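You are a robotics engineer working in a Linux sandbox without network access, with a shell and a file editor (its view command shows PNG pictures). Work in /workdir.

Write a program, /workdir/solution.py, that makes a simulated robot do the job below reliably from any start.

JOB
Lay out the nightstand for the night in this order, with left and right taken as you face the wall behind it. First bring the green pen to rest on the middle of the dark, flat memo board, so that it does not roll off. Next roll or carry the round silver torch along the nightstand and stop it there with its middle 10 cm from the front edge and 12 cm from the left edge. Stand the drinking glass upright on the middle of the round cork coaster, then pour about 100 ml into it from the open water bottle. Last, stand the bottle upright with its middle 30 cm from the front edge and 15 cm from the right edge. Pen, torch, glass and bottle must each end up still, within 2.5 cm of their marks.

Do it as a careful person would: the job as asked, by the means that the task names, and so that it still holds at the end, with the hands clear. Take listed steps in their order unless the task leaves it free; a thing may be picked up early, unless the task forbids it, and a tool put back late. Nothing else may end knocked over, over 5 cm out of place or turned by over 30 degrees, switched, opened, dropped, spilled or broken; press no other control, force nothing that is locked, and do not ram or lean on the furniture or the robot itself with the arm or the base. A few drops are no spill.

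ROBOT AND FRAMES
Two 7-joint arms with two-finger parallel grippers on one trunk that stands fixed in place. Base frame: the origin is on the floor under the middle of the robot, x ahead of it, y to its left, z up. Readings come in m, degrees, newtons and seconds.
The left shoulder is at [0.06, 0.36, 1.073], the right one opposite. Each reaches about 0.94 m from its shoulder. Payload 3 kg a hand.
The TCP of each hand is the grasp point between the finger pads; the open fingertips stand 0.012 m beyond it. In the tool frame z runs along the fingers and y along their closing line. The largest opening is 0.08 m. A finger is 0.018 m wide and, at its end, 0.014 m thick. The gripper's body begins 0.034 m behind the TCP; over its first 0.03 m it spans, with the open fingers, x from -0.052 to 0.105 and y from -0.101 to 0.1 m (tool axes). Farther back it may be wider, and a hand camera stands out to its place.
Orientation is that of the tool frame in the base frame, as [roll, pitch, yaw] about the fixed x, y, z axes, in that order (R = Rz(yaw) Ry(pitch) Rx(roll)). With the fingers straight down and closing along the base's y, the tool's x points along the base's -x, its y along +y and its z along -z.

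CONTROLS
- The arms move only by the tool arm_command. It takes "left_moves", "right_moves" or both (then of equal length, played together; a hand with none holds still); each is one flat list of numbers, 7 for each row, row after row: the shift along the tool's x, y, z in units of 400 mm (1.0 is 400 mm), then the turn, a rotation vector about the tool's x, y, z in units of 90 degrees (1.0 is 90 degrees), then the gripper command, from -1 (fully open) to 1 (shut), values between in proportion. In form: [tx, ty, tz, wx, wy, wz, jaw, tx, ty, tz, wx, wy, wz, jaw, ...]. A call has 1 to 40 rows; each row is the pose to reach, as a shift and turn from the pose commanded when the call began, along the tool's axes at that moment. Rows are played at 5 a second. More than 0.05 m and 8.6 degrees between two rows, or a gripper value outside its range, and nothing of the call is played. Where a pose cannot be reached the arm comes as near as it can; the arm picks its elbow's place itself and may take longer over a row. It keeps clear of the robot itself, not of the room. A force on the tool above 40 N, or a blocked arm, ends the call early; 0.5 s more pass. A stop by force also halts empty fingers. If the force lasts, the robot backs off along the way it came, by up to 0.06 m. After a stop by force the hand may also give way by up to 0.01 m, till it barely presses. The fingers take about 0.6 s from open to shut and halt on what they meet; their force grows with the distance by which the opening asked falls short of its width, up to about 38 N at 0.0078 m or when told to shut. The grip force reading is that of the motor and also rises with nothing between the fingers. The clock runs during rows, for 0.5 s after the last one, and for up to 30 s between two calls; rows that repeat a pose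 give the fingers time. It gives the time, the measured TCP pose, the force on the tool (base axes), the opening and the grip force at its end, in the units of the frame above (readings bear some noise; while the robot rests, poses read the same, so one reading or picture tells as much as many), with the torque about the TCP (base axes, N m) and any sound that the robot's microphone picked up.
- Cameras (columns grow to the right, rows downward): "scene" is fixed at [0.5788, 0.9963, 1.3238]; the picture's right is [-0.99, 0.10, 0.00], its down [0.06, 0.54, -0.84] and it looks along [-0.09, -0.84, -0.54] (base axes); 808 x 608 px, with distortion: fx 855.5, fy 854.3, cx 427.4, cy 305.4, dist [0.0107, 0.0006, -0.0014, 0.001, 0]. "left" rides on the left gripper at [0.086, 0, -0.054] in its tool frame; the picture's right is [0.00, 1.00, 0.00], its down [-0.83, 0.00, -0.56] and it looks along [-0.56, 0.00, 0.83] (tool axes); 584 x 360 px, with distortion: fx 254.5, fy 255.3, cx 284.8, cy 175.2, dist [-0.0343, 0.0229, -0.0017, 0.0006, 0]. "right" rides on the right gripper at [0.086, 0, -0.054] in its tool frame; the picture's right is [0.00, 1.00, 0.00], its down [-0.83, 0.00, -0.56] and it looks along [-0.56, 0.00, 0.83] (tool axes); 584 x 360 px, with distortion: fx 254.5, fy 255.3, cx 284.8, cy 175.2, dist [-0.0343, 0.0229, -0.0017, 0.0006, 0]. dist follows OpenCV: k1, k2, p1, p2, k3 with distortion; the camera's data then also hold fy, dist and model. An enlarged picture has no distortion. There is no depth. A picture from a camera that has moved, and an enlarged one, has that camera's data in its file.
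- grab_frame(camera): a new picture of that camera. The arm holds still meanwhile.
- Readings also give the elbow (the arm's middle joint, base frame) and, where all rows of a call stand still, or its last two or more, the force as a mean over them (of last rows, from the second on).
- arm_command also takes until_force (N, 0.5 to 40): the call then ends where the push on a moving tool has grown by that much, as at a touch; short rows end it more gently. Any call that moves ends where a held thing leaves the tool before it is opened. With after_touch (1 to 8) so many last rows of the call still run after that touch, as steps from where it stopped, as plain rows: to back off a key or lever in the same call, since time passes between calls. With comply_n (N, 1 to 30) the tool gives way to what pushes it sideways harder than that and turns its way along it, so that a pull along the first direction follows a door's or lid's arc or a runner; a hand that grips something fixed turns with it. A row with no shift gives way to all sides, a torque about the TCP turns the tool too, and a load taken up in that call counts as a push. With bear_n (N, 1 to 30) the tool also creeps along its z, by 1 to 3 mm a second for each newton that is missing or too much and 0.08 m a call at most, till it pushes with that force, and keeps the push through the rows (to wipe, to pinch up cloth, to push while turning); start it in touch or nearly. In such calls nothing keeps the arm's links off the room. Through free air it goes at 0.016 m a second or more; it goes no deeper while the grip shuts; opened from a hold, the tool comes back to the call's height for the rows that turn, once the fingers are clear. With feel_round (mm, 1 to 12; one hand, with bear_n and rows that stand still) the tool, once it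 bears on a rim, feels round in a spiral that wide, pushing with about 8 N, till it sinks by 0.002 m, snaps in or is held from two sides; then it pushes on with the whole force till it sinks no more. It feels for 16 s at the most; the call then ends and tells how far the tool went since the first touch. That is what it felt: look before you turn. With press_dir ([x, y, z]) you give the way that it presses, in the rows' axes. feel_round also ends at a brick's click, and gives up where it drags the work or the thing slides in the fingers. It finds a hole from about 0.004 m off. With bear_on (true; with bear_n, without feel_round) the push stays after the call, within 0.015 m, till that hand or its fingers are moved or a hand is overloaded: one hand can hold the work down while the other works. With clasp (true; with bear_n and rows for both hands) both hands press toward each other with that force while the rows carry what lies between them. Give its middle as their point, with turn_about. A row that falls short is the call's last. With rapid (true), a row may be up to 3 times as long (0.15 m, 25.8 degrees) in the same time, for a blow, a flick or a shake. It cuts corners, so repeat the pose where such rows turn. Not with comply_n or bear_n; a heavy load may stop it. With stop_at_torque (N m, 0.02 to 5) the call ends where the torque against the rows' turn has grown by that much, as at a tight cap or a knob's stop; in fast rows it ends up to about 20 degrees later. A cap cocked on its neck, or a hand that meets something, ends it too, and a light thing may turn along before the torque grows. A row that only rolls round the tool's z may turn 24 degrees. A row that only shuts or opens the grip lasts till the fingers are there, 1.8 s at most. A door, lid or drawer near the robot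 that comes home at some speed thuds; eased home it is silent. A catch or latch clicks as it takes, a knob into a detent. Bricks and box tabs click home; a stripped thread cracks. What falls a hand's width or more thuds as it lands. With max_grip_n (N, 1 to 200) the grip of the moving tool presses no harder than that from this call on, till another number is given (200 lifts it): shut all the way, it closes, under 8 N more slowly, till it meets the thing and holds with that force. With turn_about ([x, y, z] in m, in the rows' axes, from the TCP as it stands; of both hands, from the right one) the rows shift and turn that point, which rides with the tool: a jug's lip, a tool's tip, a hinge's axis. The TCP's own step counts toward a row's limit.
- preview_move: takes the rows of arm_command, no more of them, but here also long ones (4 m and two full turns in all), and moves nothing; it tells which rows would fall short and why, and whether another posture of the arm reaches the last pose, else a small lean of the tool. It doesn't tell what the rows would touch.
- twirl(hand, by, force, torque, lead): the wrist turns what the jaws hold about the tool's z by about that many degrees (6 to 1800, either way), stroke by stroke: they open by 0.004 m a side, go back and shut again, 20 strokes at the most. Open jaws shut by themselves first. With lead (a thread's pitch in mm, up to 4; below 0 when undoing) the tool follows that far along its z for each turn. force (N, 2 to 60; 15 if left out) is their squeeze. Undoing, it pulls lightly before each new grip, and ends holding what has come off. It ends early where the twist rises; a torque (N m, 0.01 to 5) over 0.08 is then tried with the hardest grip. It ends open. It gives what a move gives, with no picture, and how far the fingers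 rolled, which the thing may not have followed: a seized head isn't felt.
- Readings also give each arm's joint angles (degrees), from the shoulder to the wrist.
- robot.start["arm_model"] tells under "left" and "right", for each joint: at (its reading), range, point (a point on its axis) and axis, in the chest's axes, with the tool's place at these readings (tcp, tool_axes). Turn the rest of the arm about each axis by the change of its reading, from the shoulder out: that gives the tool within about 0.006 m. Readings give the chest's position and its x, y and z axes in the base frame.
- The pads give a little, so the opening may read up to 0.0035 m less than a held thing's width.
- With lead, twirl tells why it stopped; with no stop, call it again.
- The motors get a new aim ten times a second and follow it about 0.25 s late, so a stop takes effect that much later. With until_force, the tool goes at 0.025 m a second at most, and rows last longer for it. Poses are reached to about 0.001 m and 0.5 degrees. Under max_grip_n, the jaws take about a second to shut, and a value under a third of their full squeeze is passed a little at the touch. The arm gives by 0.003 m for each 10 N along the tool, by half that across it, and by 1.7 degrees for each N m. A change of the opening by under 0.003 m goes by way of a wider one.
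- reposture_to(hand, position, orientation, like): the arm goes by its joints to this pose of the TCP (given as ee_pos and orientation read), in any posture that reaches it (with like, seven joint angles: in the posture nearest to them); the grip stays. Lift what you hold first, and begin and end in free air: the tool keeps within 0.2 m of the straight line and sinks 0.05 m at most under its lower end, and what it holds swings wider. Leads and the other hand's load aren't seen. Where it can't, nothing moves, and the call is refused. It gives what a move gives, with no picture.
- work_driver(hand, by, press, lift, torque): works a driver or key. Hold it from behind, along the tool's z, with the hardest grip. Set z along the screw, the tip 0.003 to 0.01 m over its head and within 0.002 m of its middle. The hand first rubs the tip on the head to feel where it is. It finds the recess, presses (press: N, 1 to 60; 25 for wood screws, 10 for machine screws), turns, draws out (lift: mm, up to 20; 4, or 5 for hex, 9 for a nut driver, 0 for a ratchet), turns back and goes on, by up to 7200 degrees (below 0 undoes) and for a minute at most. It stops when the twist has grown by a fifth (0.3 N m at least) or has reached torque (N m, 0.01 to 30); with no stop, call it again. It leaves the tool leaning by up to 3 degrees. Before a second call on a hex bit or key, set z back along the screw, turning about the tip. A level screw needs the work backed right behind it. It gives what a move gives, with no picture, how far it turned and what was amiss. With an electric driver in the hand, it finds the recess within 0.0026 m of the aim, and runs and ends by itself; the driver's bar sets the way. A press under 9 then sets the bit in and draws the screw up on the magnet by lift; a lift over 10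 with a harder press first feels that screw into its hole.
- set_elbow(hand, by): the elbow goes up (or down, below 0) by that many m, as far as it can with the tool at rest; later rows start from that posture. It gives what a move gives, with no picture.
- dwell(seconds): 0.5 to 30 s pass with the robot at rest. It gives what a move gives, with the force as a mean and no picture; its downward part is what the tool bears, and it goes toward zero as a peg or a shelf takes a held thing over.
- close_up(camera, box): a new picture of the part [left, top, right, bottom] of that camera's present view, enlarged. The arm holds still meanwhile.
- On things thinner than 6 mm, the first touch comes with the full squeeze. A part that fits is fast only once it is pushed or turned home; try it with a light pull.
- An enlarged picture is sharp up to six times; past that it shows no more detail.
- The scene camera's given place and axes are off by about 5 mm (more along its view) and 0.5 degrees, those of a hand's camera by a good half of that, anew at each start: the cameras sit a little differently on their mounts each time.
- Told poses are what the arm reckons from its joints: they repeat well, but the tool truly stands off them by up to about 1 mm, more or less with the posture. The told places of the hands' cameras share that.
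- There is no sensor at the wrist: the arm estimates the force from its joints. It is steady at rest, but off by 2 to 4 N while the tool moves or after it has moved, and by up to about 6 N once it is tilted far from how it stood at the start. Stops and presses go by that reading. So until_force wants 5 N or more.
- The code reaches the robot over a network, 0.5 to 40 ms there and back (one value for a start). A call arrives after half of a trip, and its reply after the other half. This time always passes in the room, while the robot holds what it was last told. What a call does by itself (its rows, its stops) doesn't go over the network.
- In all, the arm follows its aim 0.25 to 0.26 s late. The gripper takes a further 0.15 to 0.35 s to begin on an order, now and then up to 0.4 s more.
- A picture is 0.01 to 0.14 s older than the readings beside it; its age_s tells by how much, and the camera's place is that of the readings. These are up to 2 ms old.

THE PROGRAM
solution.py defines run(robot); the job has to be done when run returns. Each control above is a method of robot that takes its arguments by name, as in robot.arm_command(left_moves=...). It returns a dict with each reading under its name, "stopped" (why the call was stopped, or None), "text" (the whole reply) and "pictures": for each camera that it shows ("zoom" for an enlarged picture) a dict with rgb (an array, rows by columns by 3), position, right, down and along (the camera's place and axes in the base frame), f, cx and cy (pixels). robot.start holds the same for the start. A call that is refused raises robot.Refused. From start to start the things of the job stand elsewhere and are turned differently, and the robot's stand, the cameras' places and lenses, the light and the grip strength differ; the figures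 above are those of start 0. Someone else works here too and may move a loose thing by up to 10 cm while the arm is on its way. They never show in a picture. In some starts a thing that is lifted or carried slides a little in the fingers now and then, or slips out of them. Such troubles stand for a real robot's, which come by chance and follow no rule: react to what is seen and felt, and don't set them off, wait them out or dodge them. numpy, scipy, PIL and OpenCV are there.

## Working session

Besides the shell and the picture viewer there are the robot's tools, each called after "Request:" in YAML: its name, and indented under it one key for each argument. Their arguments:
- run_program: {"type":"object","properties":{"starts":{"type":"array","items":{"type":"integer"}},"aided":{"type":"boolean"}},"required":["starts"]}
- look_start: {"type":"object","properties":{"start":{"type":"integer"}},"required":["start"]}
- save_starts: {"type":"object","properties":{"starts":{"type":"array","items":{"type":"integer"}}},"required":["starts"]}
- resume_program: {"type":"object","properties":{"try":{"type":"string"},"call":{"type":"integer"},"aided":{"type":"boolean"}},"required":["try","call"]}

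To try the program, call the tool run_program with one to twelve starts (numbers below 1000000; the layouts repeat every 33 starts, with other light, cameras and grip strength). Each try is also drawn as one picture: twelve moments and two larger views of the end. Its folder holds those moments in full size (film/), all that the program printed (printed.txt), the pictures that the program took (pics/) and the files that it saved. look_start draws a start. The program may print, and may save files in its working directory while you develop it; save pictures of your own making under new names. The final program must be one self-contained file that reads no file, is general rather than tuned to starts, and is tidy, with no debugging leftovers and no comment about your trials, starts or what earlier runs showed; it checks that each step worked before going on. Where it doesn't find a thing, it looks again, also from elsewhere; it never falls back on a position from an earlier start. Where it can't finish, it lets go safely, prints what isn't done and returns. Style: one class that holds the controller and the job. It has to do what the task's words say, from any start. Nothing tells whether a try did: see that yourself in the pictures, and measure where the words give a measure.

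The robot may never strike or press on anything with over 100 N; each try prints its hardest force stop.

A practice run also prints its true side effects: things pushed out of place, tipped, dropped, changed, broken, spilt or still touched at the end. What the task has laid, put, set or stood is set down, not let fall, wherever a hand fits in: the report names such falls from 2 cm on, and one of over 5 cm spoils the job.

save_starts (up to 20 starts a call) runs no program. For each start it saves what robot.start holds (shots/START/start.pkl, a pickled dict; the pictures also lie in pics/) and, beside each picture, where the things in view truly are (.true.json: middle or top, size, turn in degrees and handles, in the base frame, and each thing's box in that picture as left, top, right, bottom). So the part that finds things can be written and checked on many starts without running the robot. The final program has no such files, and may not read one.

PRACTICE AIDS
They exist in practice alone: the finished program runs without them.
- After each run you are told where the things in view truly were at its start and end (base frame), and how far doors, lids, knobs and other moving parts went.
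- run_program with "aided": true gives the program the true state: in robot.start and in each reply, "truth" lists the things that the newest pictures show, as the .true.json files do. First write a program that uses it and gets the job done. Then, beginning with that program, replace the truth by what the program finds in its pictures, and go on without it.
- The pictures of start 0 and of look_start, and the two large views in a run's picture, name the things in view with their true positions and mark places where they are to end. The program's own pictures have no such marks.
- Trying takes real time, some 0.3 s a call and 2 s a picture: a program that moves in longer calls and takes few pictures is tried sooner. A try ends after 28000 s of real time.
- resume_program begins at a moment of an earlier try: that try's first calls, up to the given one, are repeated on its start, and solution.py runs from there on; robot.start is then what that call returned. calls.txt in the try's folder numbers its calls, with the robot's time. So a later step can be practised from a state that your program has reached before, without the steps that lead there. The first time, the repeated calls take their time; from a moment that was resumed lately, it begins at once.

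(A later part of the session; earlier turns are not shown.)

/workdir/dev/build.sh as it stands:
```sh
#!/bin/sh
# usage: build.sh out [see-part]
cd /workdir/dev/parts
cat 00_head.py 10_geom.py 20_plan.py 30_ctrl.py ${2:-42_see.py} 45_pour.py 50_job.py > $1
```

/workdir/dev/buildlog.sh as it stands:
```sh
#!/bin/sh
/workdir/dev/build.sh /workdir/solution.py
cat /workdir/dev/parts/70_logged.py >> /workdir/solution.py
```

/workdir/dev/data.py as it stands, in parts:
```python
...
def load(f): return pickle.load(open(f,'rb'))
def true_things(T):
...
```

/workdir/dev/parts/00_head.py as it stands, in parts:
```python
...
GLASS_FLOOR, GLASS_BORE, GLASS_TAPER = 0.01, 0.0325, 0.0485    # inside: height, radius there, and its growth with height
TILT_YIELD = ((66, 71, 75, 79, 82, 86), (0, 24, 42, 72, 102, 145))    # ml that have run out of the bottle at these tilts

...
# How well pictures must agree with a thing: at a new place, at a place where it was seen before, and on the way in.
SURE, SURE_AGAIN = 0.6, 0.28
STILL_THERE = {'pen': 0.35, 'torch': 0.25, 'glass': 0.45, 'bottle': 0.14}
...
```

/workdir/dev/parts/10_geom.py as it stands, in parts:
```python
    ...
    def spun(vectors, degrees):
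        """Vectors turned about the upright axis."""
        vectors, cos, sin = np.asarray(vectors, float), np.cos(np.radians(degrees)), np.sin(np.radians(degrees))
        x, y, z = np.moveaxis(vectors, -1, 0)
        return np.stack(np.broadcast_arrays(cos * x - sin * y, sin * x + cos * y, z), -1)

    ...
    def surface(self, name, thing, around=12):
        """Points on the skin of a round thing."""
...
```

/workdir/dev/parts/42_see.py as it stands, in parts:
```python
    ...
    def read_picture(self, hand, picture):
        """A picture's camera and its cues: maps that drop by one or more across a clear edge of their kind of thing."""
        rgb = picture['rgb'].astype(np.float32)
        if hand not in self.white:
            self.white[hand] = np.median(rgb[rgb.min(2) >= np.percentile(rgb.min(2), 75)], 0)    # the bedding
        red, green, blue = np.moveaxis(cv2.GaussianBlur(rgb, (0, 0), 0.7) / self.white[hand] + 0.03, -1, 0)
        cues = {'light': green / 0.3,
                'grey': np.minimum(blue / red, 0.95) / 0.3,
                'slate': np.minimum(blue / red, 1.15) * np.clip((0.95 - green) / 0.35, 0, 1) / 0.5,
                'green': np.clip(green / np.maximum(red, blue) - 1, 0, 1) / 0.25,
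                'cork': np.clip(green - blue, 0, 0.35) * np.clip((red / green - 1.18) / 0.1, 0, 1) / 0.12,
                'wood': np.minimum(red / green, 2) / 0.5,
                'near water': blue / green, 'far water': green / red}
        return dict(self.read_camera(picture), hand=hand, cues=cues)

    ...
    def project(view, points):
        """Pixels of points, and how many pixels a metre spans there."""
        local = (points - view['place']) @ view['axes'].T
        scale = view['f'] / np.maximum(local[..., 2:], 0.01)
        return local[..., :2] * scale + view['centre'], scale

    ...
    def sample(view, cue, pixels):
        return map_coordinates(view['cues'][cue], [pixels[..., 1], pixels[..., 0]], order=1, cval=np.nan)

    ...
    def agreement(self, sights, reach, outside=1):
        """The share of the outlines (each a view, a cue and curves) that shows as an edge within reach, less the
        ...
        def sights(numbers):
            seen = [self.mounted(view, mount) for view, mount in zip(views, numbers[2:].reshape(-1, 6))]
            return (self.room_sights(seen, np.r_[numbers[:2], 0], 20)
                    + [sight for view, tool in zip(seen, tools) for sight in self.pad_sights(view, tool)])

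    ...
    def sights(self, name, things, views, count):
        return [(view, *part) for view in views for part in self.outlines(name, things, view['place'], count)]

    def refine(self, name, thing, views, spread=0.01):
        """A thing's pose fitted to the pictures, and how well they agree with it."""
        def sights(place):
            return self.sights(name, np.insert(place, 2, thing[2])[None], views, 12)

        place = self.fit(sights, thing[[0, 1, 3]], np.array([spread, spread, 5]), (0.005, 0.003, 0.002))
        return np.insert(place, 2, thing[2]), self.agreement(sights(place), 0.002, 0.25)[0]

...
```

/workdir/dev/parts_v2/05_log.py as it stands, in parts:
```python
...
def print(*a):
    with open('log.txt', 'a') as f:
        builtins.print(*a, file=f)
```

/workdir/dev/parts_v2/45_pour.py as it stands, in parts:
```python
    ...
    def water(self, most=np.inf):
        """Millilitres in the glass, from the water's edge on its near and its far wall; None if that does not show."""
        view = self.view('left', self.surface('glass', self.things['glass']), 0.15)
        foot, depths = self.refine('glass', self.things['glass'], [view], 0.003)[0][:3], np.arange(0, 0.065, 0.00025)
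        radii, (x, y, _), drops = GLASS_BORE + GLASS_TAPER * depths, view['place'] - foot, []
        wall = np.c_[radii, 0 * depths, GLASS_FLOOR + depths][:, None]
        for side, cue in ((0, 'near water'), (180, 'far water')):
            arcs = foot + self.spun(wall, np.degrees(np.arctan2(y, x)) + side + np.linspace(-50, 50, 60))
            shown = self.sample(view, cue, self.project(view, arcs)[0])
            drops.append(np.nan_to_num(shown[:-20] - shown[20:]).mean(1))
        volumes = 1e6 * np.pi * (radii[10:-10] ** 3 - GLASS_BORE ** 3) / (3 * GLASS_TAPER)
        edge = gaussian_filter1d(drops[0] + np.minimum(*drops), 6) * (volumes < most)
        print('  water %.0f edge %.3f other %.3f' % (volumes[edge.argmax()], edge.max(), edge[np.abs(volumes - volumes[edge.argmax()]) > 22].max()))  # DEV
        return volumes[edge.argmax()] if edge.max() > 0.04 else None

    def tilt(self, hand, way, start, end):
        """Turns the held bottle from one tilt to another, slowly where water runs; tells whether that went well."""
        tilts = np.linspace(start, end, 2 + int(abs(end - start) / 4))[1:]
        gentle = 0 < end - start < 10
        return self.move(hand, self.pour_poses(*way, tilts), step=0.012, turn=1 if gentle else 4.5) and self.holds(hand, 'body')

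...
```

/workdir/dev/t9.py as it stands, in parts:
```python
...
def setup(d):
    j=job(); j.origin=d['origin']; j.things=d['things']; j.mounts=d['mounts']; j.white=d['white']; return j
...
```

```bash
cd /workdir/dev; python3 - <<'E'
p='parts/45_pour.py'; s=open(p).read()
a=s.index('        """Millilitres in the glass'); b=s.index('    def tilt(')
s=s[:a]+'''        """Millilitres in the glass, from the water's edge on its near wall; None if that does not show."""
        view = self.view('left', self.surface('glass', self.things['glass']), 0.15)
        foot, depths = self.refine('glass', self.things['glass'], [view], 0.003)[0][:3], np.arange(0, 0.065, 0.00025)
        radii, (x, y, _) = GLASS_BORE + GLASS_TAPER * depths, view['place'] - foot
        wall = np.c_[radii, 0 * depths, GLASS_FLOOR + depths][:, None]
        arcs = foot + self.spun(wall, np.degrees(np.arctan2(y, x)) + np.linspace(-50, 50, 60))
        shown = self.sample(view, 'water', self.project(view, arcs)[0])
        volumes = 1e6 * np.pi * (radii[10:-10] ** 3 - GLASS_BORE ** 3) / (3 * GLASS_TAPER)
        edge = gaussian_filter1d(np.nan_to_num(shown[:-20] - shown[20:]).mean(1), 6) * (volumes < most)
        print('  water %.0f edge %.3f other %.3f' % (volumes[edge.argmax()], edge.max(), edge[np.abs(volumes - volumes[edge.argmax()]) > 22].max()))  # DEV
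        return volumes[edge.argmax()] if edge.max() > WATER_EDGE else None

'''+s[b:]
open(p,'w').write(s)
p='parts/42_see.py'; s=open(p).read()
s=s.replace("'near water': blue / green, 'far water': green / red}","'water': blue / green}")
open(p,'w').write(s)
p='parts/00_head.py'; s=open(p).read()
s=s.replace("TILT_YIELD =","WATER_EDGE = 0.026    # the least step in colour that counts as the water's edge\nTILT_YIELD =")
open(p,'w').write(s)
E
cat > t13.py <<'E'
from t9 import *
import cv2
# pen agreement in surveys, per part
for run in sorted(glob.glob('/workdir/runs/01[01]*')):
    fs=sorted(glob.glob(run+'/p*survey*'))[-2:]; ds=[load(f) for f in fs]; j=setup(ds[0]); vs=[view(j,d) for d in ds]
    T=true_things(ds[0]['truth'])[1]; T.update(true_things(ds[1]['truth'])[1])
    if 'pen' not in T: continue
    t,q=j.refine('pen',T['pen'],vs); s=j.sights('pen',t[None],vs,12)
    print(run[-3:],'%.2f'%q,[int(100*j.agreement([x],0.002)[0]) for x in s],np.round((t-T['pen'])*(1000,1000,1000,1)))
E
python3 t13.py
```

```text
110 0.54 [94, -9, 79, 70, -10, 91] [-0.  0.  0. -0.]
111 0.62 [93, 0, 97, 82, -7, 100] [-2.  0.  0.  0.]
112 0.47 [40, 0, 86, 80, -13, 100] [-1.  1.  0. -0.]
113 0.49 [47, 0, 95, 78, -9, 100] [ 1. -0.  0. -1.]
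117 0.01 [0, 0, 0, 0, 5, -1] [0. 1. 0. 0.]
123 0.44 [54, 0, 57, 59, -5, 100] [ 0.  0.  0. -2.]
124 0.47 [21, 0, 85, 93, -2, 100] [-1.  1.  0. -0.]
125 0.59 [71, -1, 81, 94, -9, 100] [-1.  0.  0.  0.]
127 0.64 [82, 0, 100, 95, -5, 100] [-1. -0.  0. -1.]
```

```bash
cd /workdir/dev; sed -i 's/SURE, SURE_AGAIN = 0.6, 0.28/SURE, SURE_AGAIN = 0.6, 0.3/' parts/00_head.py; ./buildlog.sh; python3 -c "import ast;ast.parse(open('/workdir/solution.py').read())"
```

```text
(no output)
```

Request:
run_program:
  starts: [134,135,139,140,150,153,155,163]
  aided: true

```text
start 134: the program ran to its end; ended at 219 s after 123 calls; force stops 0; side effects: memo board was pushed out of place; picture: runs/012_start134/film.png
truly, at the start (base frame, m): pen middle [0.558, 0.208, 0.555], turned -90.0 degrees; memo board middle [0.553, -0.149, 0.554], turned -77.0 degrees; torch middle [0.471, 0.073, 0.572], turned -90.0 degrees; nightstand top top [0.64, 0.027, 0.55], turned -90.0 degrees; tumbler middle [0.706, -0.127, 0.596], turned 93.0 degrees; coaster middle [0.616, -0.007, 0.553], turned 88.0 degrees; water bottle middle [0.807, -0.036, 0.637], turned 14.0 degrees; do-not-disturb switch middle [0.842, 0.196, 0.823], turned to -3.5 degrees (shut -4.0, open 4.0); make-up-room switch middle [0.842, 0.162, 0.823], turned to -3.5 degrees (shut -4.0, open 4.0); left lamp switch middle [0.842, 0.11, 0.823], turned to -3.5 degrees (shut -4.0, open 4.0); right lamp switch middle [0.842, 0.076, 0.823], turned to -3.5 degrees (shut -4.0, open 4.0); telephone handset middle [0.731, 0.211, 0.602], turned -90.0 degrees; telephone redial key middle [0.656, 0.161, 0.581], slid to -0.0 (shut 0.0, open 0.002); telephone key star middle [0.678, 0.164, 0.583], slid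 to -0.0 (shut 0.0, open 0.002); telephone key 7 middle [0.696, 0.164, 0.585], slid to -0.0 (shut 0.0, open 0.002); telephone key 0 middle [0.678, 0.146, 0.583], slid to -0.0 (shut 0.0, open 0.002)
truly, at the end (base frame, m): pen middle [0.488, -0.163, 0.562], turned -147.0 degrees; memo board middle [0.492, -0.163, 0.554], turned -57.0 degrees; torch middle [0.54, 0.181, 0.572], turned -91.0 degrees; nightstand top top [0.64, 0.027, 0.55], turned -90.0 degrees; tumbler middle [0.616, -0.003, 0.602], turned 79.0 degrees; coaster middle [0.616, -0.007, 0.553], turned 88.0 degrees; water bottle middle [0.737, -0.098, 0.637], turned 0.0 degrees; do-not-disturb switch middle [0.842, 0.196, 0.823], turned to -3.5 degrees (shut -4.0, open 4.0); make-up-room switch middle [0.842, 0.162, 0.823], turned to -3.5 degrees (shut -4.0, open 4.0); left lamp switch middle [0.842, 0.11, 0.823], turned to -3.5 degrees (shut -4.0, open 4.0); tote bag middle [0.536, -0.588, 0.724]; right lamp switch middle [0.842, 0.076, 0.823], turned to -3.5 degrees (shut -4.0, open 4.0); master switch middle [0.842, 0.007, 0.823], turned to 3.5 degrees (shut -4.0, open 4.0); left pillow middle [0.734, 0.608, 0.721]
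truly, parts that move: do-not-disturb switch turns from -4 (shut) to 4 (open) degrees: -3.5 at the start, -3.5 to -3.5 on the way, -3.5 at the end; make-up-room switch turns from -4 (shut) to 4 (open) degrees: -3.5 at the start, -3.5 to -3.5 on the way, -3.5 at the end; left lamp switch turns from -4 (shut) to 4 (open) degrees: -3.5 at the start, -3.5 to -3.5 on the way, -3.5 at the end; right lamp switch turns from -4 (shut) to 4 (open) degrees: -3.5 at the start, -3.5 to -3.5 on the way, -3.5 at the end; telephone redial key slides from 0 (shut) to 2 (open) mm: -0 at the start, -0 to -0 on the way, -0 at the end; telephone key star slides from 0 (shut) to 2 (open) mm: -0 at the start, -0 to -0 on the way, -0 at the end; telephone key 7 slides from 0 (shut) to 2 (open) mm: -0 at the start, -0 to -0 on the way, -0 at the end; telephone key 0 slides from 0 (shut) to 2 (open) mm: -0 at the start, -0 to -0 on the way, -0 at the end

start 135: the program ran to its end; ended at 250 s after 144 calls; force stops 0; side effects: none; picture: runs/012_start135/film.png
truly, at the start (base frame, m): pen middle [0.596, 0.143, 0.555], turned -90.0 degrees; memo board middle [0.59, -0.15, 0.554], turned 0.0 degrees; torch middle [0.496, -0.095, 0.572], turned -90.0 degrees; nightstand top top [0.64, 0.026, 0.55], turned -90.0 degrees; tumbler middle [0.81, -0.056, 0.596], turned 11.0 degrees; coaster middle [0.64, 0.01, 0.553], turned -90.0 degrees; water bottle middle [0.759, 0.051, 0.637], turned -102.0 degrees; do-not-disturb switch middle [0.842, 0.196, 0.823], turned to -3.5 degrees (shut -4.0, open 4.0); make-up-room switch middle [0.842, 0.162, 0.823], turned to -3.5 degrees (shut -4.0, open 4.0); left lamp switch middle [0.842, 0.11, 0.823], turned to -3.5 degrees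 (shut -4.0, open 4.0); right lamp switch middle [0.842, 0.076, 0.823], turned to -3.5 degrees (shut -4.0, open 4.0); master switch middle [0.842, 0.007, 0.823], turned to 3.5 degrees (shut -4.0, open 4.0); telephone handset middle [0.732, 0.211, 0.602], turned -90.0 degrees; telephone key star middle [0.678, 0.164, 0.583], slid to -0.0 (shut 0.0, open 0.002); telephone key 7 middle [0.696, 0.164, 0.585], slid to -0.0 (shut 0.0, open 0.002); telephone key 4 middle [0.713, 0.164, 0.587], slid to -0.0 (shut 0.0, open 0.002)
truly, at the end (base frame, m): pen middle [0.588, -0.151, 0.563], turned -120.0 degrees; memo board middle [0.59, -0.151, 0.554], turned 0.0 degrees; torch middle [0.539, 0.181, 0.572], turned -90.0 degrees; nightstand top top [0.64, 0.026, 0.55], turned -90.0 degrees; tumbler middle [0.645, 0.008, 0.602], turned 27.0 degrees; coaster middle [0.64, 0.01, 0.553], turned -90.0 degrees; water bottle middle [0.739, -0.101, 0.637], turned -62.0 degrees; do-not-disturb switch middle [0.842, 0.196, 0.823], turned to -3.5 degrees (shut -4.0, open 4.0); make-up-room switch middle [0.842, 0.162, 0.823], turned to -3.5 degrees (shut -4.0, open 4.0); left lamp switch middle [0.842, 0.11, 0.823], turned to -3.5 degrees (shut -4.0, open 4.0); tote bag middle [0.535, -0.588, 0.724]; right lamp switch middle [0.842, 0.076, 0.823], turned to -3.5 degrees (shut -4.0, open 4.0); master switch middle [0.842, 0.007, 0.823], turned to 3.5 degrees (shut -4.0, open 4.0); left pillow middle [0.734, 0.608, 0.721]
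truly, parts that move: do-not-disturb switch turns from -4 (shut) to 4 (open) degrees: -3.5 at the start, -3.5 to -3.5 on the way, -3.5 at the end; make-up-room switch turns from -4 (shut) to 4 (open) degrees: -3.5 at the start, -3.5 to -3.5 on the way, -3.5 at the end; left lamp switch turns from -4 (shut) to 4 (open) degrees: -3.5 at the start, -3.5 to -3.5 on the way, -3.5 at the end; right lamp switch turns from -4 (shut) to 4 (open) degrees: -3.5 at the start, -3.5 to -3.5 on the way, -3.5 at the end; master switch turns from -4 (shut) to 4 (open) degrees: 3.5 at the start, 3.5 to 3.5 on the way, 3.5 at the end; telephone key star slides from 0 (shut) to 2 (open) mm: -0 at the start, -0 to -0 on the way, -0 at the end; telephone key 7 slides from 0 (shut) to 2 (open) mm: -0 at the start, -0 to -0 on the way, -0 at the end; telephone key 4 slides from 0 (shut) to 2 (open) mm: -0 at the start, -0 to -0 on the way, -0 at the end

start 139: the program ran to its end; ended at 205 s after 118 calls; force stops 0; side effects: none; picture: runs/012_start139/film.png
truly, at the start (base frame, m): pen middle [0.479, 0.247, 0.555], turned -90.0 degrees; memo board middle [0.54, -0.1, 0.554], turned 0.0 degrees; torch middle [0.444, -0.081, 0.572], turned -90.0 degrees; nightstand top top [0.59, 0.077, 0.55], turned -90.0 degrees; tumbler middle [0.756, -0.026, 0.596], turned -173.0 degrees; coaster middle [0.59, 0.06, 0.553], turned -90.0 degrees; water bottle middle [0.744, 0.072, 0.637], turned -111.0 degrees; do-not-disturb switch middle [0.792, 0.246, 0.823], turned to -3.5 degrees (shut -4.0, open 4.0); make-up-room switch middle [0.792, 0.212, 0.823], turned to -3.5 degrees (shut -4.0, open 4.0); left lamp switch middle [0.792, 0.16, 0.823], turned to -3.5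 degrees (shut -4.0, open 4.0); right lamp switch middle [0.792, 0.126, 0.823], turned to -3.5 degrees (shut -4.0, open 4.0); telephone handset middle [0.681, 0.261, 0.602], turned -90.0 degrees; telephone redial key middle [0.606, 0.211, 0.581], slid to -0.0 (shut 0.0, open 0.002); telephone key star middle [0.628, 0.214, 0.583], slid to -0.0 (shut 0.0, open 0.002); telephone key 7 middle [0.646, 0.214, 0.585], slid to -0.0 (shut 0.0, open 0.002); telephone key 0 middle [0.628, 0.196, 0.583], slid to -0.0 (shut 0.0, open 0.002)
truly, at the end (base frame, m): pen middle [0.537, -0.101, 0.562], turned -105.0 degrees; memo board middle [0.54, -0.1, 0.554], turned 0.0 degrees; torch middle [0.488, 0.232, 0.572], turned -76.0 degrees; nightstand top top [0.59, 0.077, 0.55], turned -90.0 degrees; tumbler middle [0.589, 0.063, 0.602], turned 173.0 degrees; coaster middle [0.59, 0.06, 0.553], turned -90.0 degrees; water bottle middle [0.688, -0.05, 0.637], turned -125.0 degrees; do-not-disturb switch middle [0.792, 0.246, 0.823], turned to -3.5 degrees (shut -4.0, open 4.0); make-up-room switch middle [0.792, 0.212, 0.823], turned to -3.5 degrees (shut -4.0, open 4.0); left lamp switch middle [0.792, 0.16, 0.823], turned to -3.5 degrees (shut -4.0, open 4.0); tote bag middle [0.486, -0.538, 0.724]; right lamp switch middle [0.792, 0.126, 0.823], turned to -3.5 degrees (shut -4.0, open 4.0); master switch middle [0.792, 0.057, 0.823], turned to 3.5 degrees (shut -4.0, open 4.0); left pillow middle [0.684, 0.658, 0.721]
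truly, parts that move: do-not-disturb switch turns from -4 (shut) to 4 (open) degrees: -3.5 at the start, -3.5 to -3.5 on the way, -3.5 at the end; make-up-room switch turns from -4 (shut) to 4 (open) degrees: -3.5 at the start, -3.5 to -3.5 on the way, -3.5 at the end; left lamp switch turns from -4 (shut) to 4 (open) degrees: -3.5 at the start, -3.5 to -3.5 on the way, -3.5 at the end; right lamp switch turns from -4 (shut) to 4 (open) degrees: -3.5 at the start, -3.5 to -3.5 on the way, -3.5 at the end; telephone redial key slides from 0 (shut) to 2 (open) mm: -0 at the start, -0 to -0 on the way, -0 at the end; telephone key star slides from 0 (shut) to 2 (open) mm: -0 at the start, -0 to -0 on the way, -0 at the end; telephone key 7 slides from 0 (shut) to 2 (open) mm: -0 at the start, -0 to -0 on the way, -0 at the end; telephone key 0 slides from 0 (shut) to 2 (open) mm: -0 at the start, -0 to -0 on the way, -0 at the end

start 140: the program ran to its end; ended at 207 s after 119 calls; force stops 0; side effects: none; picture: runs/012_start140/film.png
truly, at the start (base frame, m): pen middle [0.428, 0.009, 0.555], turned -90.0 degrees; memo board middle [0.54, -0.15, 0.554], turned 0.0 degrees; torch middle [0.449, -0.174, 0.572], turned -90.0 degrees; nightstand top top [0.59, 0.027, 0.55], turned -90.0 degrees; tumbler middle [0.758, -0.089, 0.596], turned 27.0 degrees; coaster middle [0.59, 0.01, 0.553], turned -90.0 degrees; water bottle middle [0.741, 0.019, 0.637], turned -8.0 degrees; do-not-disturb switch middle [0.792, 0.196, 0.823], turned to -3.5 degrees (shut -4.0, open 4.0); make-up-room switch middle [0.792, 0.162, 0.823], turned to -3.5 degrees (shut -4.0, open 4.0); left lamp switch middle [0.792, 0.11, 0.823], turned to -3.5 degrees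 (shut -4.0, open 4.0); right lamp switch middle [0.792, 0.076, 0.823], turned to -3.5 degrees (shut -4.0, open 4.0); telephone handset middle [0.681, 0.211, 0.602], turned -90.0 degrees; master switch middle [0.792, 0.007, 0.823], turned to 3.5 degrees (shut -4.0, open 4.0); telephone key 4 middle [0.663, 0.164, 0.587], slid to -0.0 (shut 0.0, open 0.002); telephone key 1 middle [0.681, 0.164, 0.589], slid to -0.0 (shut 0.0, open 0.002); telephone key 7 middle [0.646, 0.164, 0.585], slid to -0.0 (shut 0.0, open 0.002)
truly, at the end (base frame, m): pen middle [0.534, -0.151, 0.562], turned -90.0 degrees; memo board middle [0.54, -0.15, 0.554], turned 0.0 degrees; torch middle [0.488, 0.181, 0.572], turned -60.0 degrees; nightstand top top [0.59, 0.027, 0.55], turned -90.0 degrees; tumbler middle [0.59, 0.009, 0.602], turned 42.0 degrees; coaster middle [0.59, 0.01, 0.553], turned -90.0 degrees; water bottle middle [0.687, -0.101, 0.637], turned 6.0 degrees; do-not-disturb switch middle [0.792, 0.196, 0.823], turned to -3.5 degrees (shut -4.0, open 4.0); make-up-room switch middle [0.792, 0.162, 0.823], turned to -3.5 degrees (shut -4.0, open 4.0); left lamp switch middle [0.792, 0.11, 0.823], turned to -3.5 degrees (shut -4.0, open 4.0); tote bag middle [0.486, -0.588, 0.724]; right lamp switch middle [0.792, 0.076, 0.823], turned to -3.5 degrees (shut -4.0, open 4.0); master switch middle [0.792, 0.007, 0.823], turned to 3.5 degrees (shut -4.0, open 4.0); left pillow middle [0.684, 0.608, 0.721]
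truly, parts that move: do-not-disturb switch turns from -4 (shut) to 4 (open) degrees: -3.5 at the start, -3.5 to -3.5 on the way, -3.5 at the end; make-up-room switch turns from -4 (shut) to 4 (open) degrees: -3.5 at the start, -3.5 to -3.5 on the way, -3.5 at the end; left lamp switch turns from -4 (shut) to 4 (open) degrees: -3.5 at the start, -3.5 to -3.5 on the way, -3.5 at the end; right lamp switch turns from -4 (shut) to 4 (open) degrees: -3.5 at the start, -3.5 to -3.5 on the way, -3.5 at the end; master switch turns from -4 (shut) to 4 (open) degrees: 3.5 at the start, 3.5 to 3.5 on the way, 3.5 at the end; telephone key 4 slides from 0 (shut) to 2 (open) mm: -0 at the start, -0 to -0 on the way, -0 at the end; telephone key 1 slides from 0 (shut) to 2 (open) mm: -0 at the start, -0 to -0 on the way, -0 at the end; telephone key 7 slides from 0 (shut) to 2 (open) mm: -0 at the start, -0 to -0 on the way, -0 at the end

start 150: the program ran to its end; ended at 82 s after 43 calls; force stops 1, the hardest at 40 N; side effects: memo pen on the floor; picture: runs/012_start150/film.png
truly, at the start (base frame, m): pen middle [0.461, 0.105, 0.555], turned -90.0 degrees; memo board middle [0.556, -0.104, 0.554], turned 124.0 degrees; torch middle [0.502, 0.092, 0.572], turned -90.0 degrees; nightstand top top [0.64, 0.077, 0.55], turned -90.0 degrees; tumbler middle [0.73, -0.04, 0.596], turned -90.0 degrees; coaster middle [0.699, 0.068, 0.553], turned 2.0 degrees; water bottle middle [0.816, 0.027, 0.637], turned 16.0 degrees; make-up-room switch middle [0.842, 0.212, 0.823], turned to -3.5 degrees (shut -4.0, open 4.0); do-not-disturb switch middle [0.842, 0.246, 0.823], turned to -3.5 degrees (shut -4.0, open 4.0); left lamp switch middle [0.842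, 0.16, 0.823], turned to -3.5 degrees (shut -4.0, open 4.0); telephone redial key middle [0.656, 0.211, 0.581], slid to -0.0 (shut 0.0, open 0.002); right lamp switch middle [0.842, 0.126, 0.823], turned to -3.5 degrees (shut -4.0, open 4.0); telephone speaker key middle [0.656, 0.174, 0.581], slid to -0.0 (shut 0.0, open 0.002); telephone key star middle [0.678, 0.214, 0.583], slid to -0.0 (shut 0.0, open 0.002); telephone key 0 middle [0.678, 0.196, 0.583], slid to -0.0 (shut 0.0, open 0.002); telephone key hash middle [0.678, 0.177, 0.583], slid to -0.0 (shut 0.0, open 0.002)
truly, at the end (base frame, m): pen middle [0.369, 0.011, 0.006], turned -72.0 degrees; memo board middle [0.556, -0.104, 0.554], turned 124.0 degrees; torch middle [0.487, 0.09, 0.572], turned -78.0 degrees; nightstand top top [0.64, 0.077, 0.55], turned -90.0 degrees; tumbler middle [0.73, -0.04, 0.596], turned -90.0 degrees; coaster middle [0.699, 0.068, 0.553], turned 2.0 degrees; water bottle middle [0.816, 0.027, 0.637], turned 16.0 degrees; do-not-disturb switch middle [0.842, 0.246, 0.823], turned to -3.5 degrees (shut -4.0, open 4.0); make-up-room switch middle [0.842, 0.212, 0.823], turned to -3.5 degrees (shut -4.0, open 4.0); left lamp switch middle [0.842, 0.16, 0.823], turned to -3.5 degrees (shut -4.0, open 4.0); tote bag middle [0.536, -0.538, 0.724]; right lamp switch middle [0.842, 0.126, 0.823], turned to -3.5 degrees (shut -4.0, open 4.0); left pillow middle [0.734, 0.658, 0.721]; master switch middle [0.842, 0.057, 0.823], turned to 3.5 degrees (shut -4.0, open 4.0)
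truly, parts that move: make-up-room switch turns from -4 (shut) to 4 (open) degrees: -3.5 at the start, -3.5 to -3.5 on the way, -3.5 at the end; do-not-disturb switch turns from -4 (shut) to 4 (open) degrees: -3.5 at the start, -3.5 to -3.5 on the way, -3.5 at the end; left lamp switch turns from -4 (shut) to 4 (open) degrees: -3.5 at the start, -3.5 to -3.5 on the way, -3.5 at the end; telephone redial key slides from 0 (shut) to 2 (open) mm: -0 at the start, -0 to -0 on the way, -0 at the end; right lamp switch turns from -4 (shut) to 4 (open) degrees: -3.5 at the start, -3.5 to -3.5 on the way, -3.5 at the end; telephone speaker key slides from 0 (shut) to 2 (open) mm: -0 at the start, -0 to -0 on the way, -0 at the end; telephone key star slides from 0 (shut) to 2 (open) mm: -0 at the start, -0 to -0 on the way, -0 at the end; telephone key 0 slides from 0 (shut) to 2 (open) mm: -0 at the start, -0 to -0 on the way, -0 at the end

start 153: the program ran to its end; ended at 248 s after 133 calls; force stops 0; side effects: none; picture: runs/012_start153/film.png
truly, at the start (base frame, m): pen middle [0.599, 0.23, 0.555], turned -90.0 degrees; memo board middle [0.59, -0.1, 0.554], turned 0.0 degrees; torch middle [0.485, 0.192, 0.572], turned -90.0 degrees; nightstand top top [0.64, 0.076, 0.55], turned -90.0 degrees; tumbler middle [0.73, -0.058, 0.596], turned 166.0 degrees; coaster middle [0.64, 0.06, 0.553], turned -90.0 degrees; water bottle middle [0.792, 0.06, 0.637], turned 44.0 degrees; do-not-disturb switch middle [0.842, 0.246, 0.823], turned to -3.5 degrees (shut -4.0, open 4.0); make-up-room switch middle [0.842, 0.212, 0.823], turned to -3.5 degrees (shut -4.0, open 4.0); left lamp switch middle [0.842, 0.16, 0.823], turned to -3.5 degrees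 (shut -4.0, open 4.0); right lamp switch middle [0.842, 0.126, 0.823], turned to -3.5 degrees (shut -4.0, open 4.0); tote bag middle [0.535, -0.538, 0.724]; telephone redial key middle [0.656, 0.211, 0.581], slid to -0.0 (shut 0.0, open 0.002); telephone key star middle [0.678, 0.214, 0.583], slid to -0.0 (shut 0.0, open 0.002); telephone speaker key middle [0.656, 0.174, 0.581], slid to -0.0 (shut 0.0, open 0.002); telephone key 0 middle [0.678, 0.195, 0.583], slid to -0.0 (shut 0.0, open 0.002)
truly, at the end (base frame, m): pen middle [0.588, -0.101, 0.562], turned -105.0 degrees; memo board middle [0.59, -0.1, 0.554], turned 0.0 degrees; torch middle [0.54, 0.23, 0.572], turned -91.0 degrees; nightstand top top [0.64, 0.076, 0.55], turned -90.0 degrees; tumbler middle [0.637, 0.063, 0.602], turned 166.0 degrees; coaster middle [0.64, 0.06, 0.553], turned -90.0 degrees; water bottle middle [0.739, -0.052, 0.637], turned 73.0 degrees; do-not-disturb switch middle [0.842, 0.246, 0.823], turned to -3.5 degrees (shut -4.0, open 4.0); make-up-room switch middle [0.842, 0.212, 0.823], turned to -3.5 degrees (shut -4.0, open 4.0); left lamp switch middle [0.842, 0.16, 0.823], turned to -3.5 degrees (shut -4.0, open 4.0); tote bag middle [0.535, -0.538, 0.724]; right lamp switch middle [0.842, 0.126, 0.823], turned to -3.5 degrees (shut -4.0, open 4.0); master switch middle [0.842, 0.057, 0.823], turned to 3.5 degrees (shut -4.0, open 4.0); left pillow middle [0.734, 0.658, 0.721]
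truly, parts that move: do-not-disturb switch turns from -4 (shut) to 4 (open) degrees: -3.5 at the start, -3.5 to -3.5 on the way, -3.5 at the end; make-up-room switch turns from -4 (shut) to 4 (open) degrees: -3.5 at the start, -3.5 to -3.5 on the way, -3.5 at the end; left lamp switch turns from -4 (shut) to 4 (open) degrees: -3.5 at the start, -3.5 to -3.5 on the way, -3.5 at the end; right lamp switch turns from -4 (shut) to 4 (open) degrees: -3.5 at the start, -3.5 to -3.5 on the way, -3.5 at the end; telephone redial key slides from 0 (shut) to 2 (open) mm: -0 at the start, -0 to -0 on the way, -0 at the end; telephone key star slides from 0 (shut) to 2 (open) mm: -0 at the start, -0 to -0 on the way, -0 at the end; telephone speaker key slides from 0 (shut) to 2 (open) mm: -0 at the start, -0 to -0 on the way, -0 at the end; telephone key 0 slides from 0 (shut) to 2 (open) mm: -0 at the start, -0 to -0 on the way, -0 at the end

start 155: the program ran to its end; ended at 239 s after 131 calls; force stops 0; side effects: none; picture: runs/012_start155/film.png
truly, at the start (base frame, m): pen middle [0.459, 0.029, 0.555], turned -90.0 degrees; memo board middle [0.59, -0.2, 0.554], turned 0.0 degrees; torch middle [0.507, 0.01, 0.572], turned -90.0 degrees; nightstand top top [0.64, -0.023, 0.55], turned -90.0 degrees; tumbler middle [0.759, -0.122, 0.596], turned 85.0 degrees; coaster middle [0.64, -0.04, 0.553], turned -90.0 degrees; water bottle middle [0.759, 0.001, 0.637], turned -102.0 degrees; do-not-disturb switch middle [0.842, 0.146, 0.823], turned to -3.5 degrees (shut -4.0, open 4.0); make-up-room switch middle [0.842, 0.112, 0.823], turned to -3.5 degrees (shut -4.0, open 4.0); left lamp switch middle [0.842, 0.06, 0.823], turned to -3.5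 degrees (shut -4.0, open 4.0); right lamp switch middle [0.842, 0.026, 0.823], turned to -3.5 degrees (shut -4.0, open 4.0); master switch middle [0.842, -0.043, 0.823], turned to 3.5 degrees (shut -4.0, open 4.0); telephone handset middle [0.731, 0.161, 0.602], turned -90.0 degrees; telephone key star middle [0.678, 0.114, 0.583], slid to -0.0 (shut 0.0, open 0.002); telephone redial key middle [0.656, 0.111, 0.581], slid to -0.0 (shut 0.0, open 0.002); telephone key 7 middle [0.696, 0.114, 0.585], slid to -0.0 (shut 0.0, open 0.002)
truly, at the end (base frame, m): pen middle [0.586, -0.201, 0.562], turned -90.0 degrees; memo board middle [0.59, -0.2, 0.554], turned 0.0 degrees; torch middle [0.543, 0.132, 0.567], turned -93.0 degrees; nightstand top top [0.64, -0.023, 0.55], turned -90.0 degrees; tumbler middle [0.636, -0.042, 0.602], turned 101.0 degrees; coaster middle [0.64, -0.04, 0.553], turned -90.0 degrees; water bottle middle [0.738, -0.151, 0.637], turned -102.0 degrees; do-not-disturb switch middle [0.842, 0.146, 0.823], turned to -3.5 degrees (shut -4.0, open 4.0); make-up-room switch middle [0.842, 0.112, 0.823], turned to -3.5 degrees (shut -4.0, open 4.0); left lamp switch middle [0.842, 0.06, 0.823], turned to -3.5 degrees (shut -4.0, open 4.0); tote bag middle [0.536, -0.638, 0.724]; right lamp switch middle [0.842, 0.026, 0.823], turned to -3.5 degrees (shut -4.0, open 4.0); master switch middle [0.842, -0.043, 0.823], turned to 3.5 degrees (shut -4.0, open 4.0); left pillow middle [0.734, 0.558, 0.721]
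truly, parts that move: do-not-disturb switch turns from -4 (shut) to 4 (open) degrees: -3.5 at the start, -3.5 to -3.5 on the way, -3.5 at the end; make-up-room switch turns from -4 (shut) to 4 (open) degrees: -3.5 at the start, -3.5 to -3.5 on the way, -3.5 at the end; left lamp switch turns from -4 (shut) to 4 (open) degrees: -3.5 at the start, -3.5 to -3.5 on the way, -3.5 at the end; right lamp switch turns from -4 (shut) to 4 (open) degrees: -3.5 at the start, -3.5 to -3.5 on the way, -3.5 at the end; master switch turns from -4 (shut) to 4 (open) degrees: 3.5 at the start, 3.5 to 3.5 on the way, 3.5 at the end; telephone key star slides from 0 (shut) to 2 (open) mm: -0 at the start, -0 to -0 on the way, -0 at the end; telephone redial key slides from 0 (shut) to 2 (open) mm: -0 at the start, -0 to -0 on the way, -0 at the end; telephone key 7 slides from 0 (shut) to 2 (open) mm: -0 at the start, -0 to -0 on the way, -0 at the end

start 163: the program ran to its end; ended at 253 s after 140 calls; force stops 0; side effects: none; picture: runs/012_start163/film.png
truly, at the start (base frame, m): pen middle [0.541, 0.233, 0.555], turned -90.0 degrees; memo board middle [0.54, -0.15, 0.554], turned 0.0 degrees; torch middle [0.422, 0.035, 0.572], turned -90.0 degrees; nightstand top top [0.59, 0.027, 0.55], turned -90.0 degrees; tumbler middle [0.654, -0.102, 0.596], turned 91.0 degrees; coaster middle [0.59, 0.01, 0.553], turned -90.0 degrees; water bottle middle [0.748, 0.035, 0.637], turned 158.0 degrees; do-not-disturb switch middle [0.792, 0.196, 0.823], turned to -3.5 degrees (shut -4.0, open 4.0); make-up-room switch middle [0.792, 0.162, 0.823], turned to -3.5 degrees (shut -4.0, open 4.0); left lamp switch middle [0.792, 0.11, 0.823], turned to -3.5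 degrees (shut -4.0, open 4.0); master switch middle [0.792, 0.007, 0.823], turned to 3.5 degrees (shut -4.0, open 4.0); right lamp switch middle [0.792, 0.076, 0.823], turned to -3.5 degrees (shut -4.0, open 4.0); telephone redial key middle [0.606, 0.161, 0.581], slid to -0.0 (shut 0.0, open 0.002); telephone key star middle [0.628, 0.164, 0.583], slid to -0.0 (shut 0.0, open 0.002); telephone handset middle [0.681, 0.211, 0.602], turned -90.0 degrees; telephone key 0 middle [0.628, 0.146, 0.583], slid to -0.0 (shut 0.0, open 0.002)
truly, at the end (base frame, m): pen middle [0.539, -0.15, 0.562], turned -120.0 degrees; memo board middle [0.54, -0.15, 0.554], turned 0.0 degrees; torch middle [0.492, 0.182, 0.571], turned -93.0 degrees; nightstand top top [0.59, 0.027, 0.55], turned -90.0 degrees; tumbler middle [0.587, 0.013, 0.602], turned 73.0 degrees; coaster middle [0.59, 0.01, 0.553], turned -90.0 degrees; water bottle middle [0.69, -0.101, 0.637], turned 158.0 degrees; do-not-disturb switch middle [0.792, 0.196, 0.823], turned to -3.5 degrees (shut -4.0, open 4.0); make-up-room switch middle [0.792, 0.162, 0.823], turned to -3.5 degrees (shut -4.0, open 4.0); left lamp switch middle [0.792, 0.11, 0.823], turned to -3.5 degrees (shut -4.0, open 4.0); tote bag middle [0.486, -0.588, 0.724]; right lamp switch middle [0.792, 0.076, 0.823], turned to -3.5 degrees (shut -4.0, open 4.0); master switch middle [0.792, 0.007, 0.823], turned to 3.5 degrees (shut -4.0, open 4.0); left pillow middle [0.684, 0.608, 0.721]
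truly, parts that move: do-not-disturb switch turns from -4 (shut) to 4 (open) degrees: -3.5 at the start, -3.5 to -3.5 on the way, -3.5 at the end; make-up-room switch turns from -4 (shut) to 4 (open) degrees: -3.5 at the start, -3.5 to -3.5 on the way, -3.5 at the end; left lamp switch turns from -4 (shut) to 4 (open) degrees: -3.5 at the start, -3.5 to -3.5 on the way, -3.5 at the end; master switch turns from -4 (shut) to 4 (open) degrees: 3.5 at the start, 3.5 to 3.5 on the way, 3.5 at the end; right lamp switch turns from -4 (shut) to 4 (open) degrees: -3.5 at the start, -3.5 to -3.5 on the way, -3.5 at the end; telephone redial key slides from 0 (shut) to 2 (open) mm: -0 at the start, -0 to -0 on the way, -0 at the end; telephone key star slides from 0 (shut) to 2 (open) mm: -0 at the start, -0 to -0 on the way, -0 at the end; telephone key 0 slides from 0 (shut) to 2 (open) mm: -0 at the start, -0 to -0 on the way, -0 at the end
```

```bash
cd /workdir/dev; python3 lg.py 012_start134 012_start150 012_start155
```

```text
## 012_start134
 cal0.69 cal0.68 {origin [-2.3, 0.4]}
t=6 pen L6 N(pen 3,2,0 q93) L5 s93 s93 s93 g8.3 c6 ih[40,-1,18] N(boa 4,3,-1 q54) T e1/8.3
t=47 torch L2 N(tor 1,0,1 q83) L1 s83 s68 s59 g28.4 c5 T e1/28.4 RP
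t=84 glass L2 N(gla 0,0,0 q96) L0 s95 s83 s76 g4.0 c7 ih[10,-34,38] N(coa 1,0,0 q80) T e2/4.0 RP
t=121 pour Rbody5 N(bot 1,-1,0 q93) Rbody3 s94 s32 s39 g54.0 c11 P[186,50]g10e19v20 {MOVED pen [-0.061, -0.015, 0.0, 20.0] tilt 0} {MOVED board [-0.061, -0.014, 0.0, 20.0] tilt 0} ih[-24,0,17] N(gla 2,7,0 q53 #31) w21/31/10@71.0 w27/48/14@75.0 ih[-23,0,20] w54/29/14@79.0 w86/37/20@83.0 w111/40/6@84.3 w111/53/14 c9 T T e19/53.6 [pen -1,-1,-1 q54 #41]
t=219 END {Done; the glass holds about 111 ml.} {END t 219 cpu 54}
## 012_start150
 cal0.7 cal0.65 {origin [-3.8, -0.2]} [tor -5,0,1 q74* #6]
t=6 pen Ln40 L/torch-aside16 N(tor -3,-11,1 q54* #7) [tor -5,0,1 q72 #9]
t=28 pen Ln40 L/torch-aside16 N(tor -1,-12,1 q47* #10) L/torch-aside14 s23 s28 s26 g28.1 c11 STOP<left row 4 (left hand): the force on the tool passed its limit at 40 N (the readings are from after the  [0.0029 0.0001 0.002 ] [-> {MOVED pen [-0.092, -0.094, 0.0, 18.0] tilt 108} [pen 100,77,167 q25* #15] [tor -5,0,1 q74* #15] [pen 100,67,160 q27* #17] [pen 86,124,5 q29* #19]
t=82 pen {Not done: pen, torch, glass, pour, bottle (not found: pen).} {Not seen at the last look: pen} {END t 82 cpu 46}
## 012_start155
 cal0.6 cal0.66 {origin [-1.9, -1.0]}
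t=6 pen Rn7 N(pen 1,1,0 q87) Rn6 s87 s82 s78(1,6,0 #10) g8.7 c19^40 ih[0,2,10] N(boa 0,0,0 q82) T e2/8.7 [pen 0,-1,-1 q54 #13]
t=54 torch L2 N(tor 1,-5,1 q78 #14) L1 s75 s67 s76(2,-8,0 #17) g28.6 c5 STOP<left row 10 (left hand): the held thing left the tool [-0.0055 -0.0195 -0.0008] [-0.9, -0.7, -1.0]> [tor -5,0,3 q81* #19]
t=84 torch L2 N(tor -1,-3,3 q86) L1 s86 s73 s74(-1,-8,2 #23) g28.6 c5 T e0/28.6 RP [tor -5,-1,3 q90 #25]
t=118 glass R1 N(gla 0,0,0 q100) R0 s100 s92 s94 g4.5 c7 ih[0,35,38] N(coa 1,1,0 q75) T e2/4.5 RP [tor -5,-1,3 q90 #32]
t=157 pour Rbody5 N(bot 1,0,0 q97) Rbody3 s98 s32 s34 g55.7 c15^26 P[162,50]g10e25v20 ih[-11,0,12] N(gla 1,1,0 q51) w23/56/12@71.0 w40/53/8@75.0 w69/34/8@79.0 w105/43/6@81.8 w105/72/7 c12^26 T e5/55.7 RP [tor -5,-1,3 q90 #44]
t=239 END {Done; the glass holds about 105 ml.} {END t 239 cpu 66}
```

View /workdir/runs/012_start150/film.png

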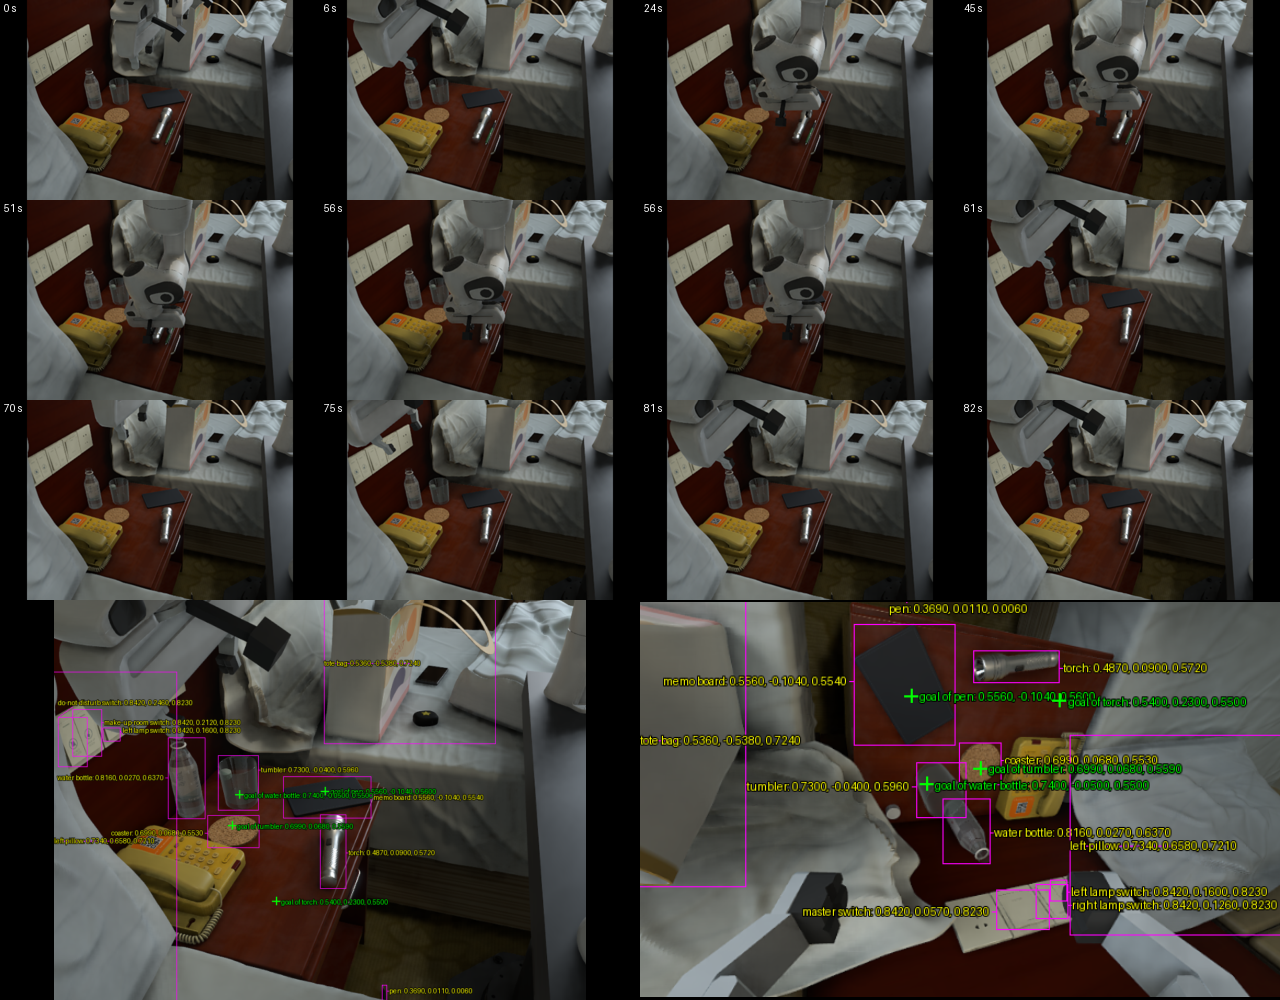

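```bash
cd /workdir/runs/012_start150; grep -v "see far" log.txt | cut -c1-260; sed -n 18,36p calls.txt | cut -c1-220; cat /workdir/dev/tr.py
```

```text
  calib [0.4309 0.0747 0.    ] 0.7
  calib [0.4362 0.0754 0.    ] 0.65
  origin [-3.8, -0.2]
t=6 open: ['pen', 'torch', 'glass', 'pour', 'bottle']
  plan pen: ('left', ('pen', 0.018), 'mark') cost 39.7 pose [-0.0, -0.015, 0.014, -90.293, 0.0, 4.0, 0.0]
  plan torch: ('left', ('torch', 0.052), 'aside') cost 15.9 pose [-0.001, 0.034, 0.024, -89.121, 12.0, -12.0, 0.0]
  see near torch T -3 -11 1 q 54 new pic 7
  home left [2.0, -4.0, -10.0, 136.0, 22.0, 57.0, -32.0]
t=28 open: ['pen', 'torch', 'glass', 'pour', 'bottle']
  plan pen: ('left', ('pen', 0.018), 'mark') cost 40.1 pose [-0.0, -0.015, 0.014, -90.268, 0.0, 4.0, 0.0]
  plan torch: ('left', ('torch', 0.052), 'aside') cost 15.8 pose [-0.001, 0.034, 0.024, -89.076, 12.0, -12.0, 0.0]
  see near torch T -1 -12 1 q 47 new pic 10
  plan torch: ('left', ('torch', 0.052), 'aside') cost 14.4 pose [-0.001, 0.034, 0.024, -89.076, 12.0, -12.0, 0.0]
  see still torch T -4 -0 2 q 23 again pic 11
  see still torch T -2 -1 1 q 28 again pic 12
  see still torch T -2 -2 2 q 26 again pic 13
  grip torch 0.0281 43.7
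  carry torch: cost 10.6 rise 0.011 turn 45
  stop left stopped in row 4 (left hand): the force on the tool passed its limit at 40 N (the readings are from after the  [0.0029 0.0001 0.002 ] [-0.6, 2.5, 7.1]
  home left [3.0, -4.0, -11.0, 136.0, 22.0, 57.0, -31.0]
  MOVED pen [-0.092, -0.094, 0.0, 18.0] tilt 108
  home left [-1.0, -4.0, -7.0, 136.0, 22.0, 56.0, -31.0]
  home right [50.0, -5.0, -35.0, 136.0, 23.0, 49.0, -11.0]
t=82 open: ['pen', 'torch', 'glass', 'pour', 'bottle']
Not done: pen, torch, glass, pour, bottle (not found: pen).
Not seen at the last look: pen
  END t 82 cpu 46
18 44.6 s arm_command
19 44.6 s close_up
20 47.7 s arm_command
21 47.7 s close_up
22 49.0 s arm_command
23 49.1 s close_up
24 50.9 s arm_command
25 50.9 s close_up
26 52.7 s arm_command
27 54.3 s arm_command
28 56.0 s arm_command
29 58.1 s arm_command
30 61.1 s arm_command
31 61.8 s arm_command
32 61.8 s close_up
33 61.9 s close_up
34 69.6 s arm_command
35 70.8 s arm_command
36 70.8 s close_up
import sys; from data import *
run=glob.glob(f'/workdir/runs/{sys.argv[1]}*')[0]; n=sys.argv[2]; lo,hi=int(sys.argv[3]),int(sys.argv[4])
inv={v:k for k,v in NM.items()}
for f in sorted(glob.glob(run+'/p*.pkl'))[lo-1:hi]:
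    d=load(f)
    for t in d['truth'] or []:
        if t['name']==inv[n]: print(f.split('/')[-1][:-4],'t%.0f'%d['state']['time_s'],t.get('centre'),t['yaw'],t.get('tilt'),t['foot_top_z'],t.get('size'))
```

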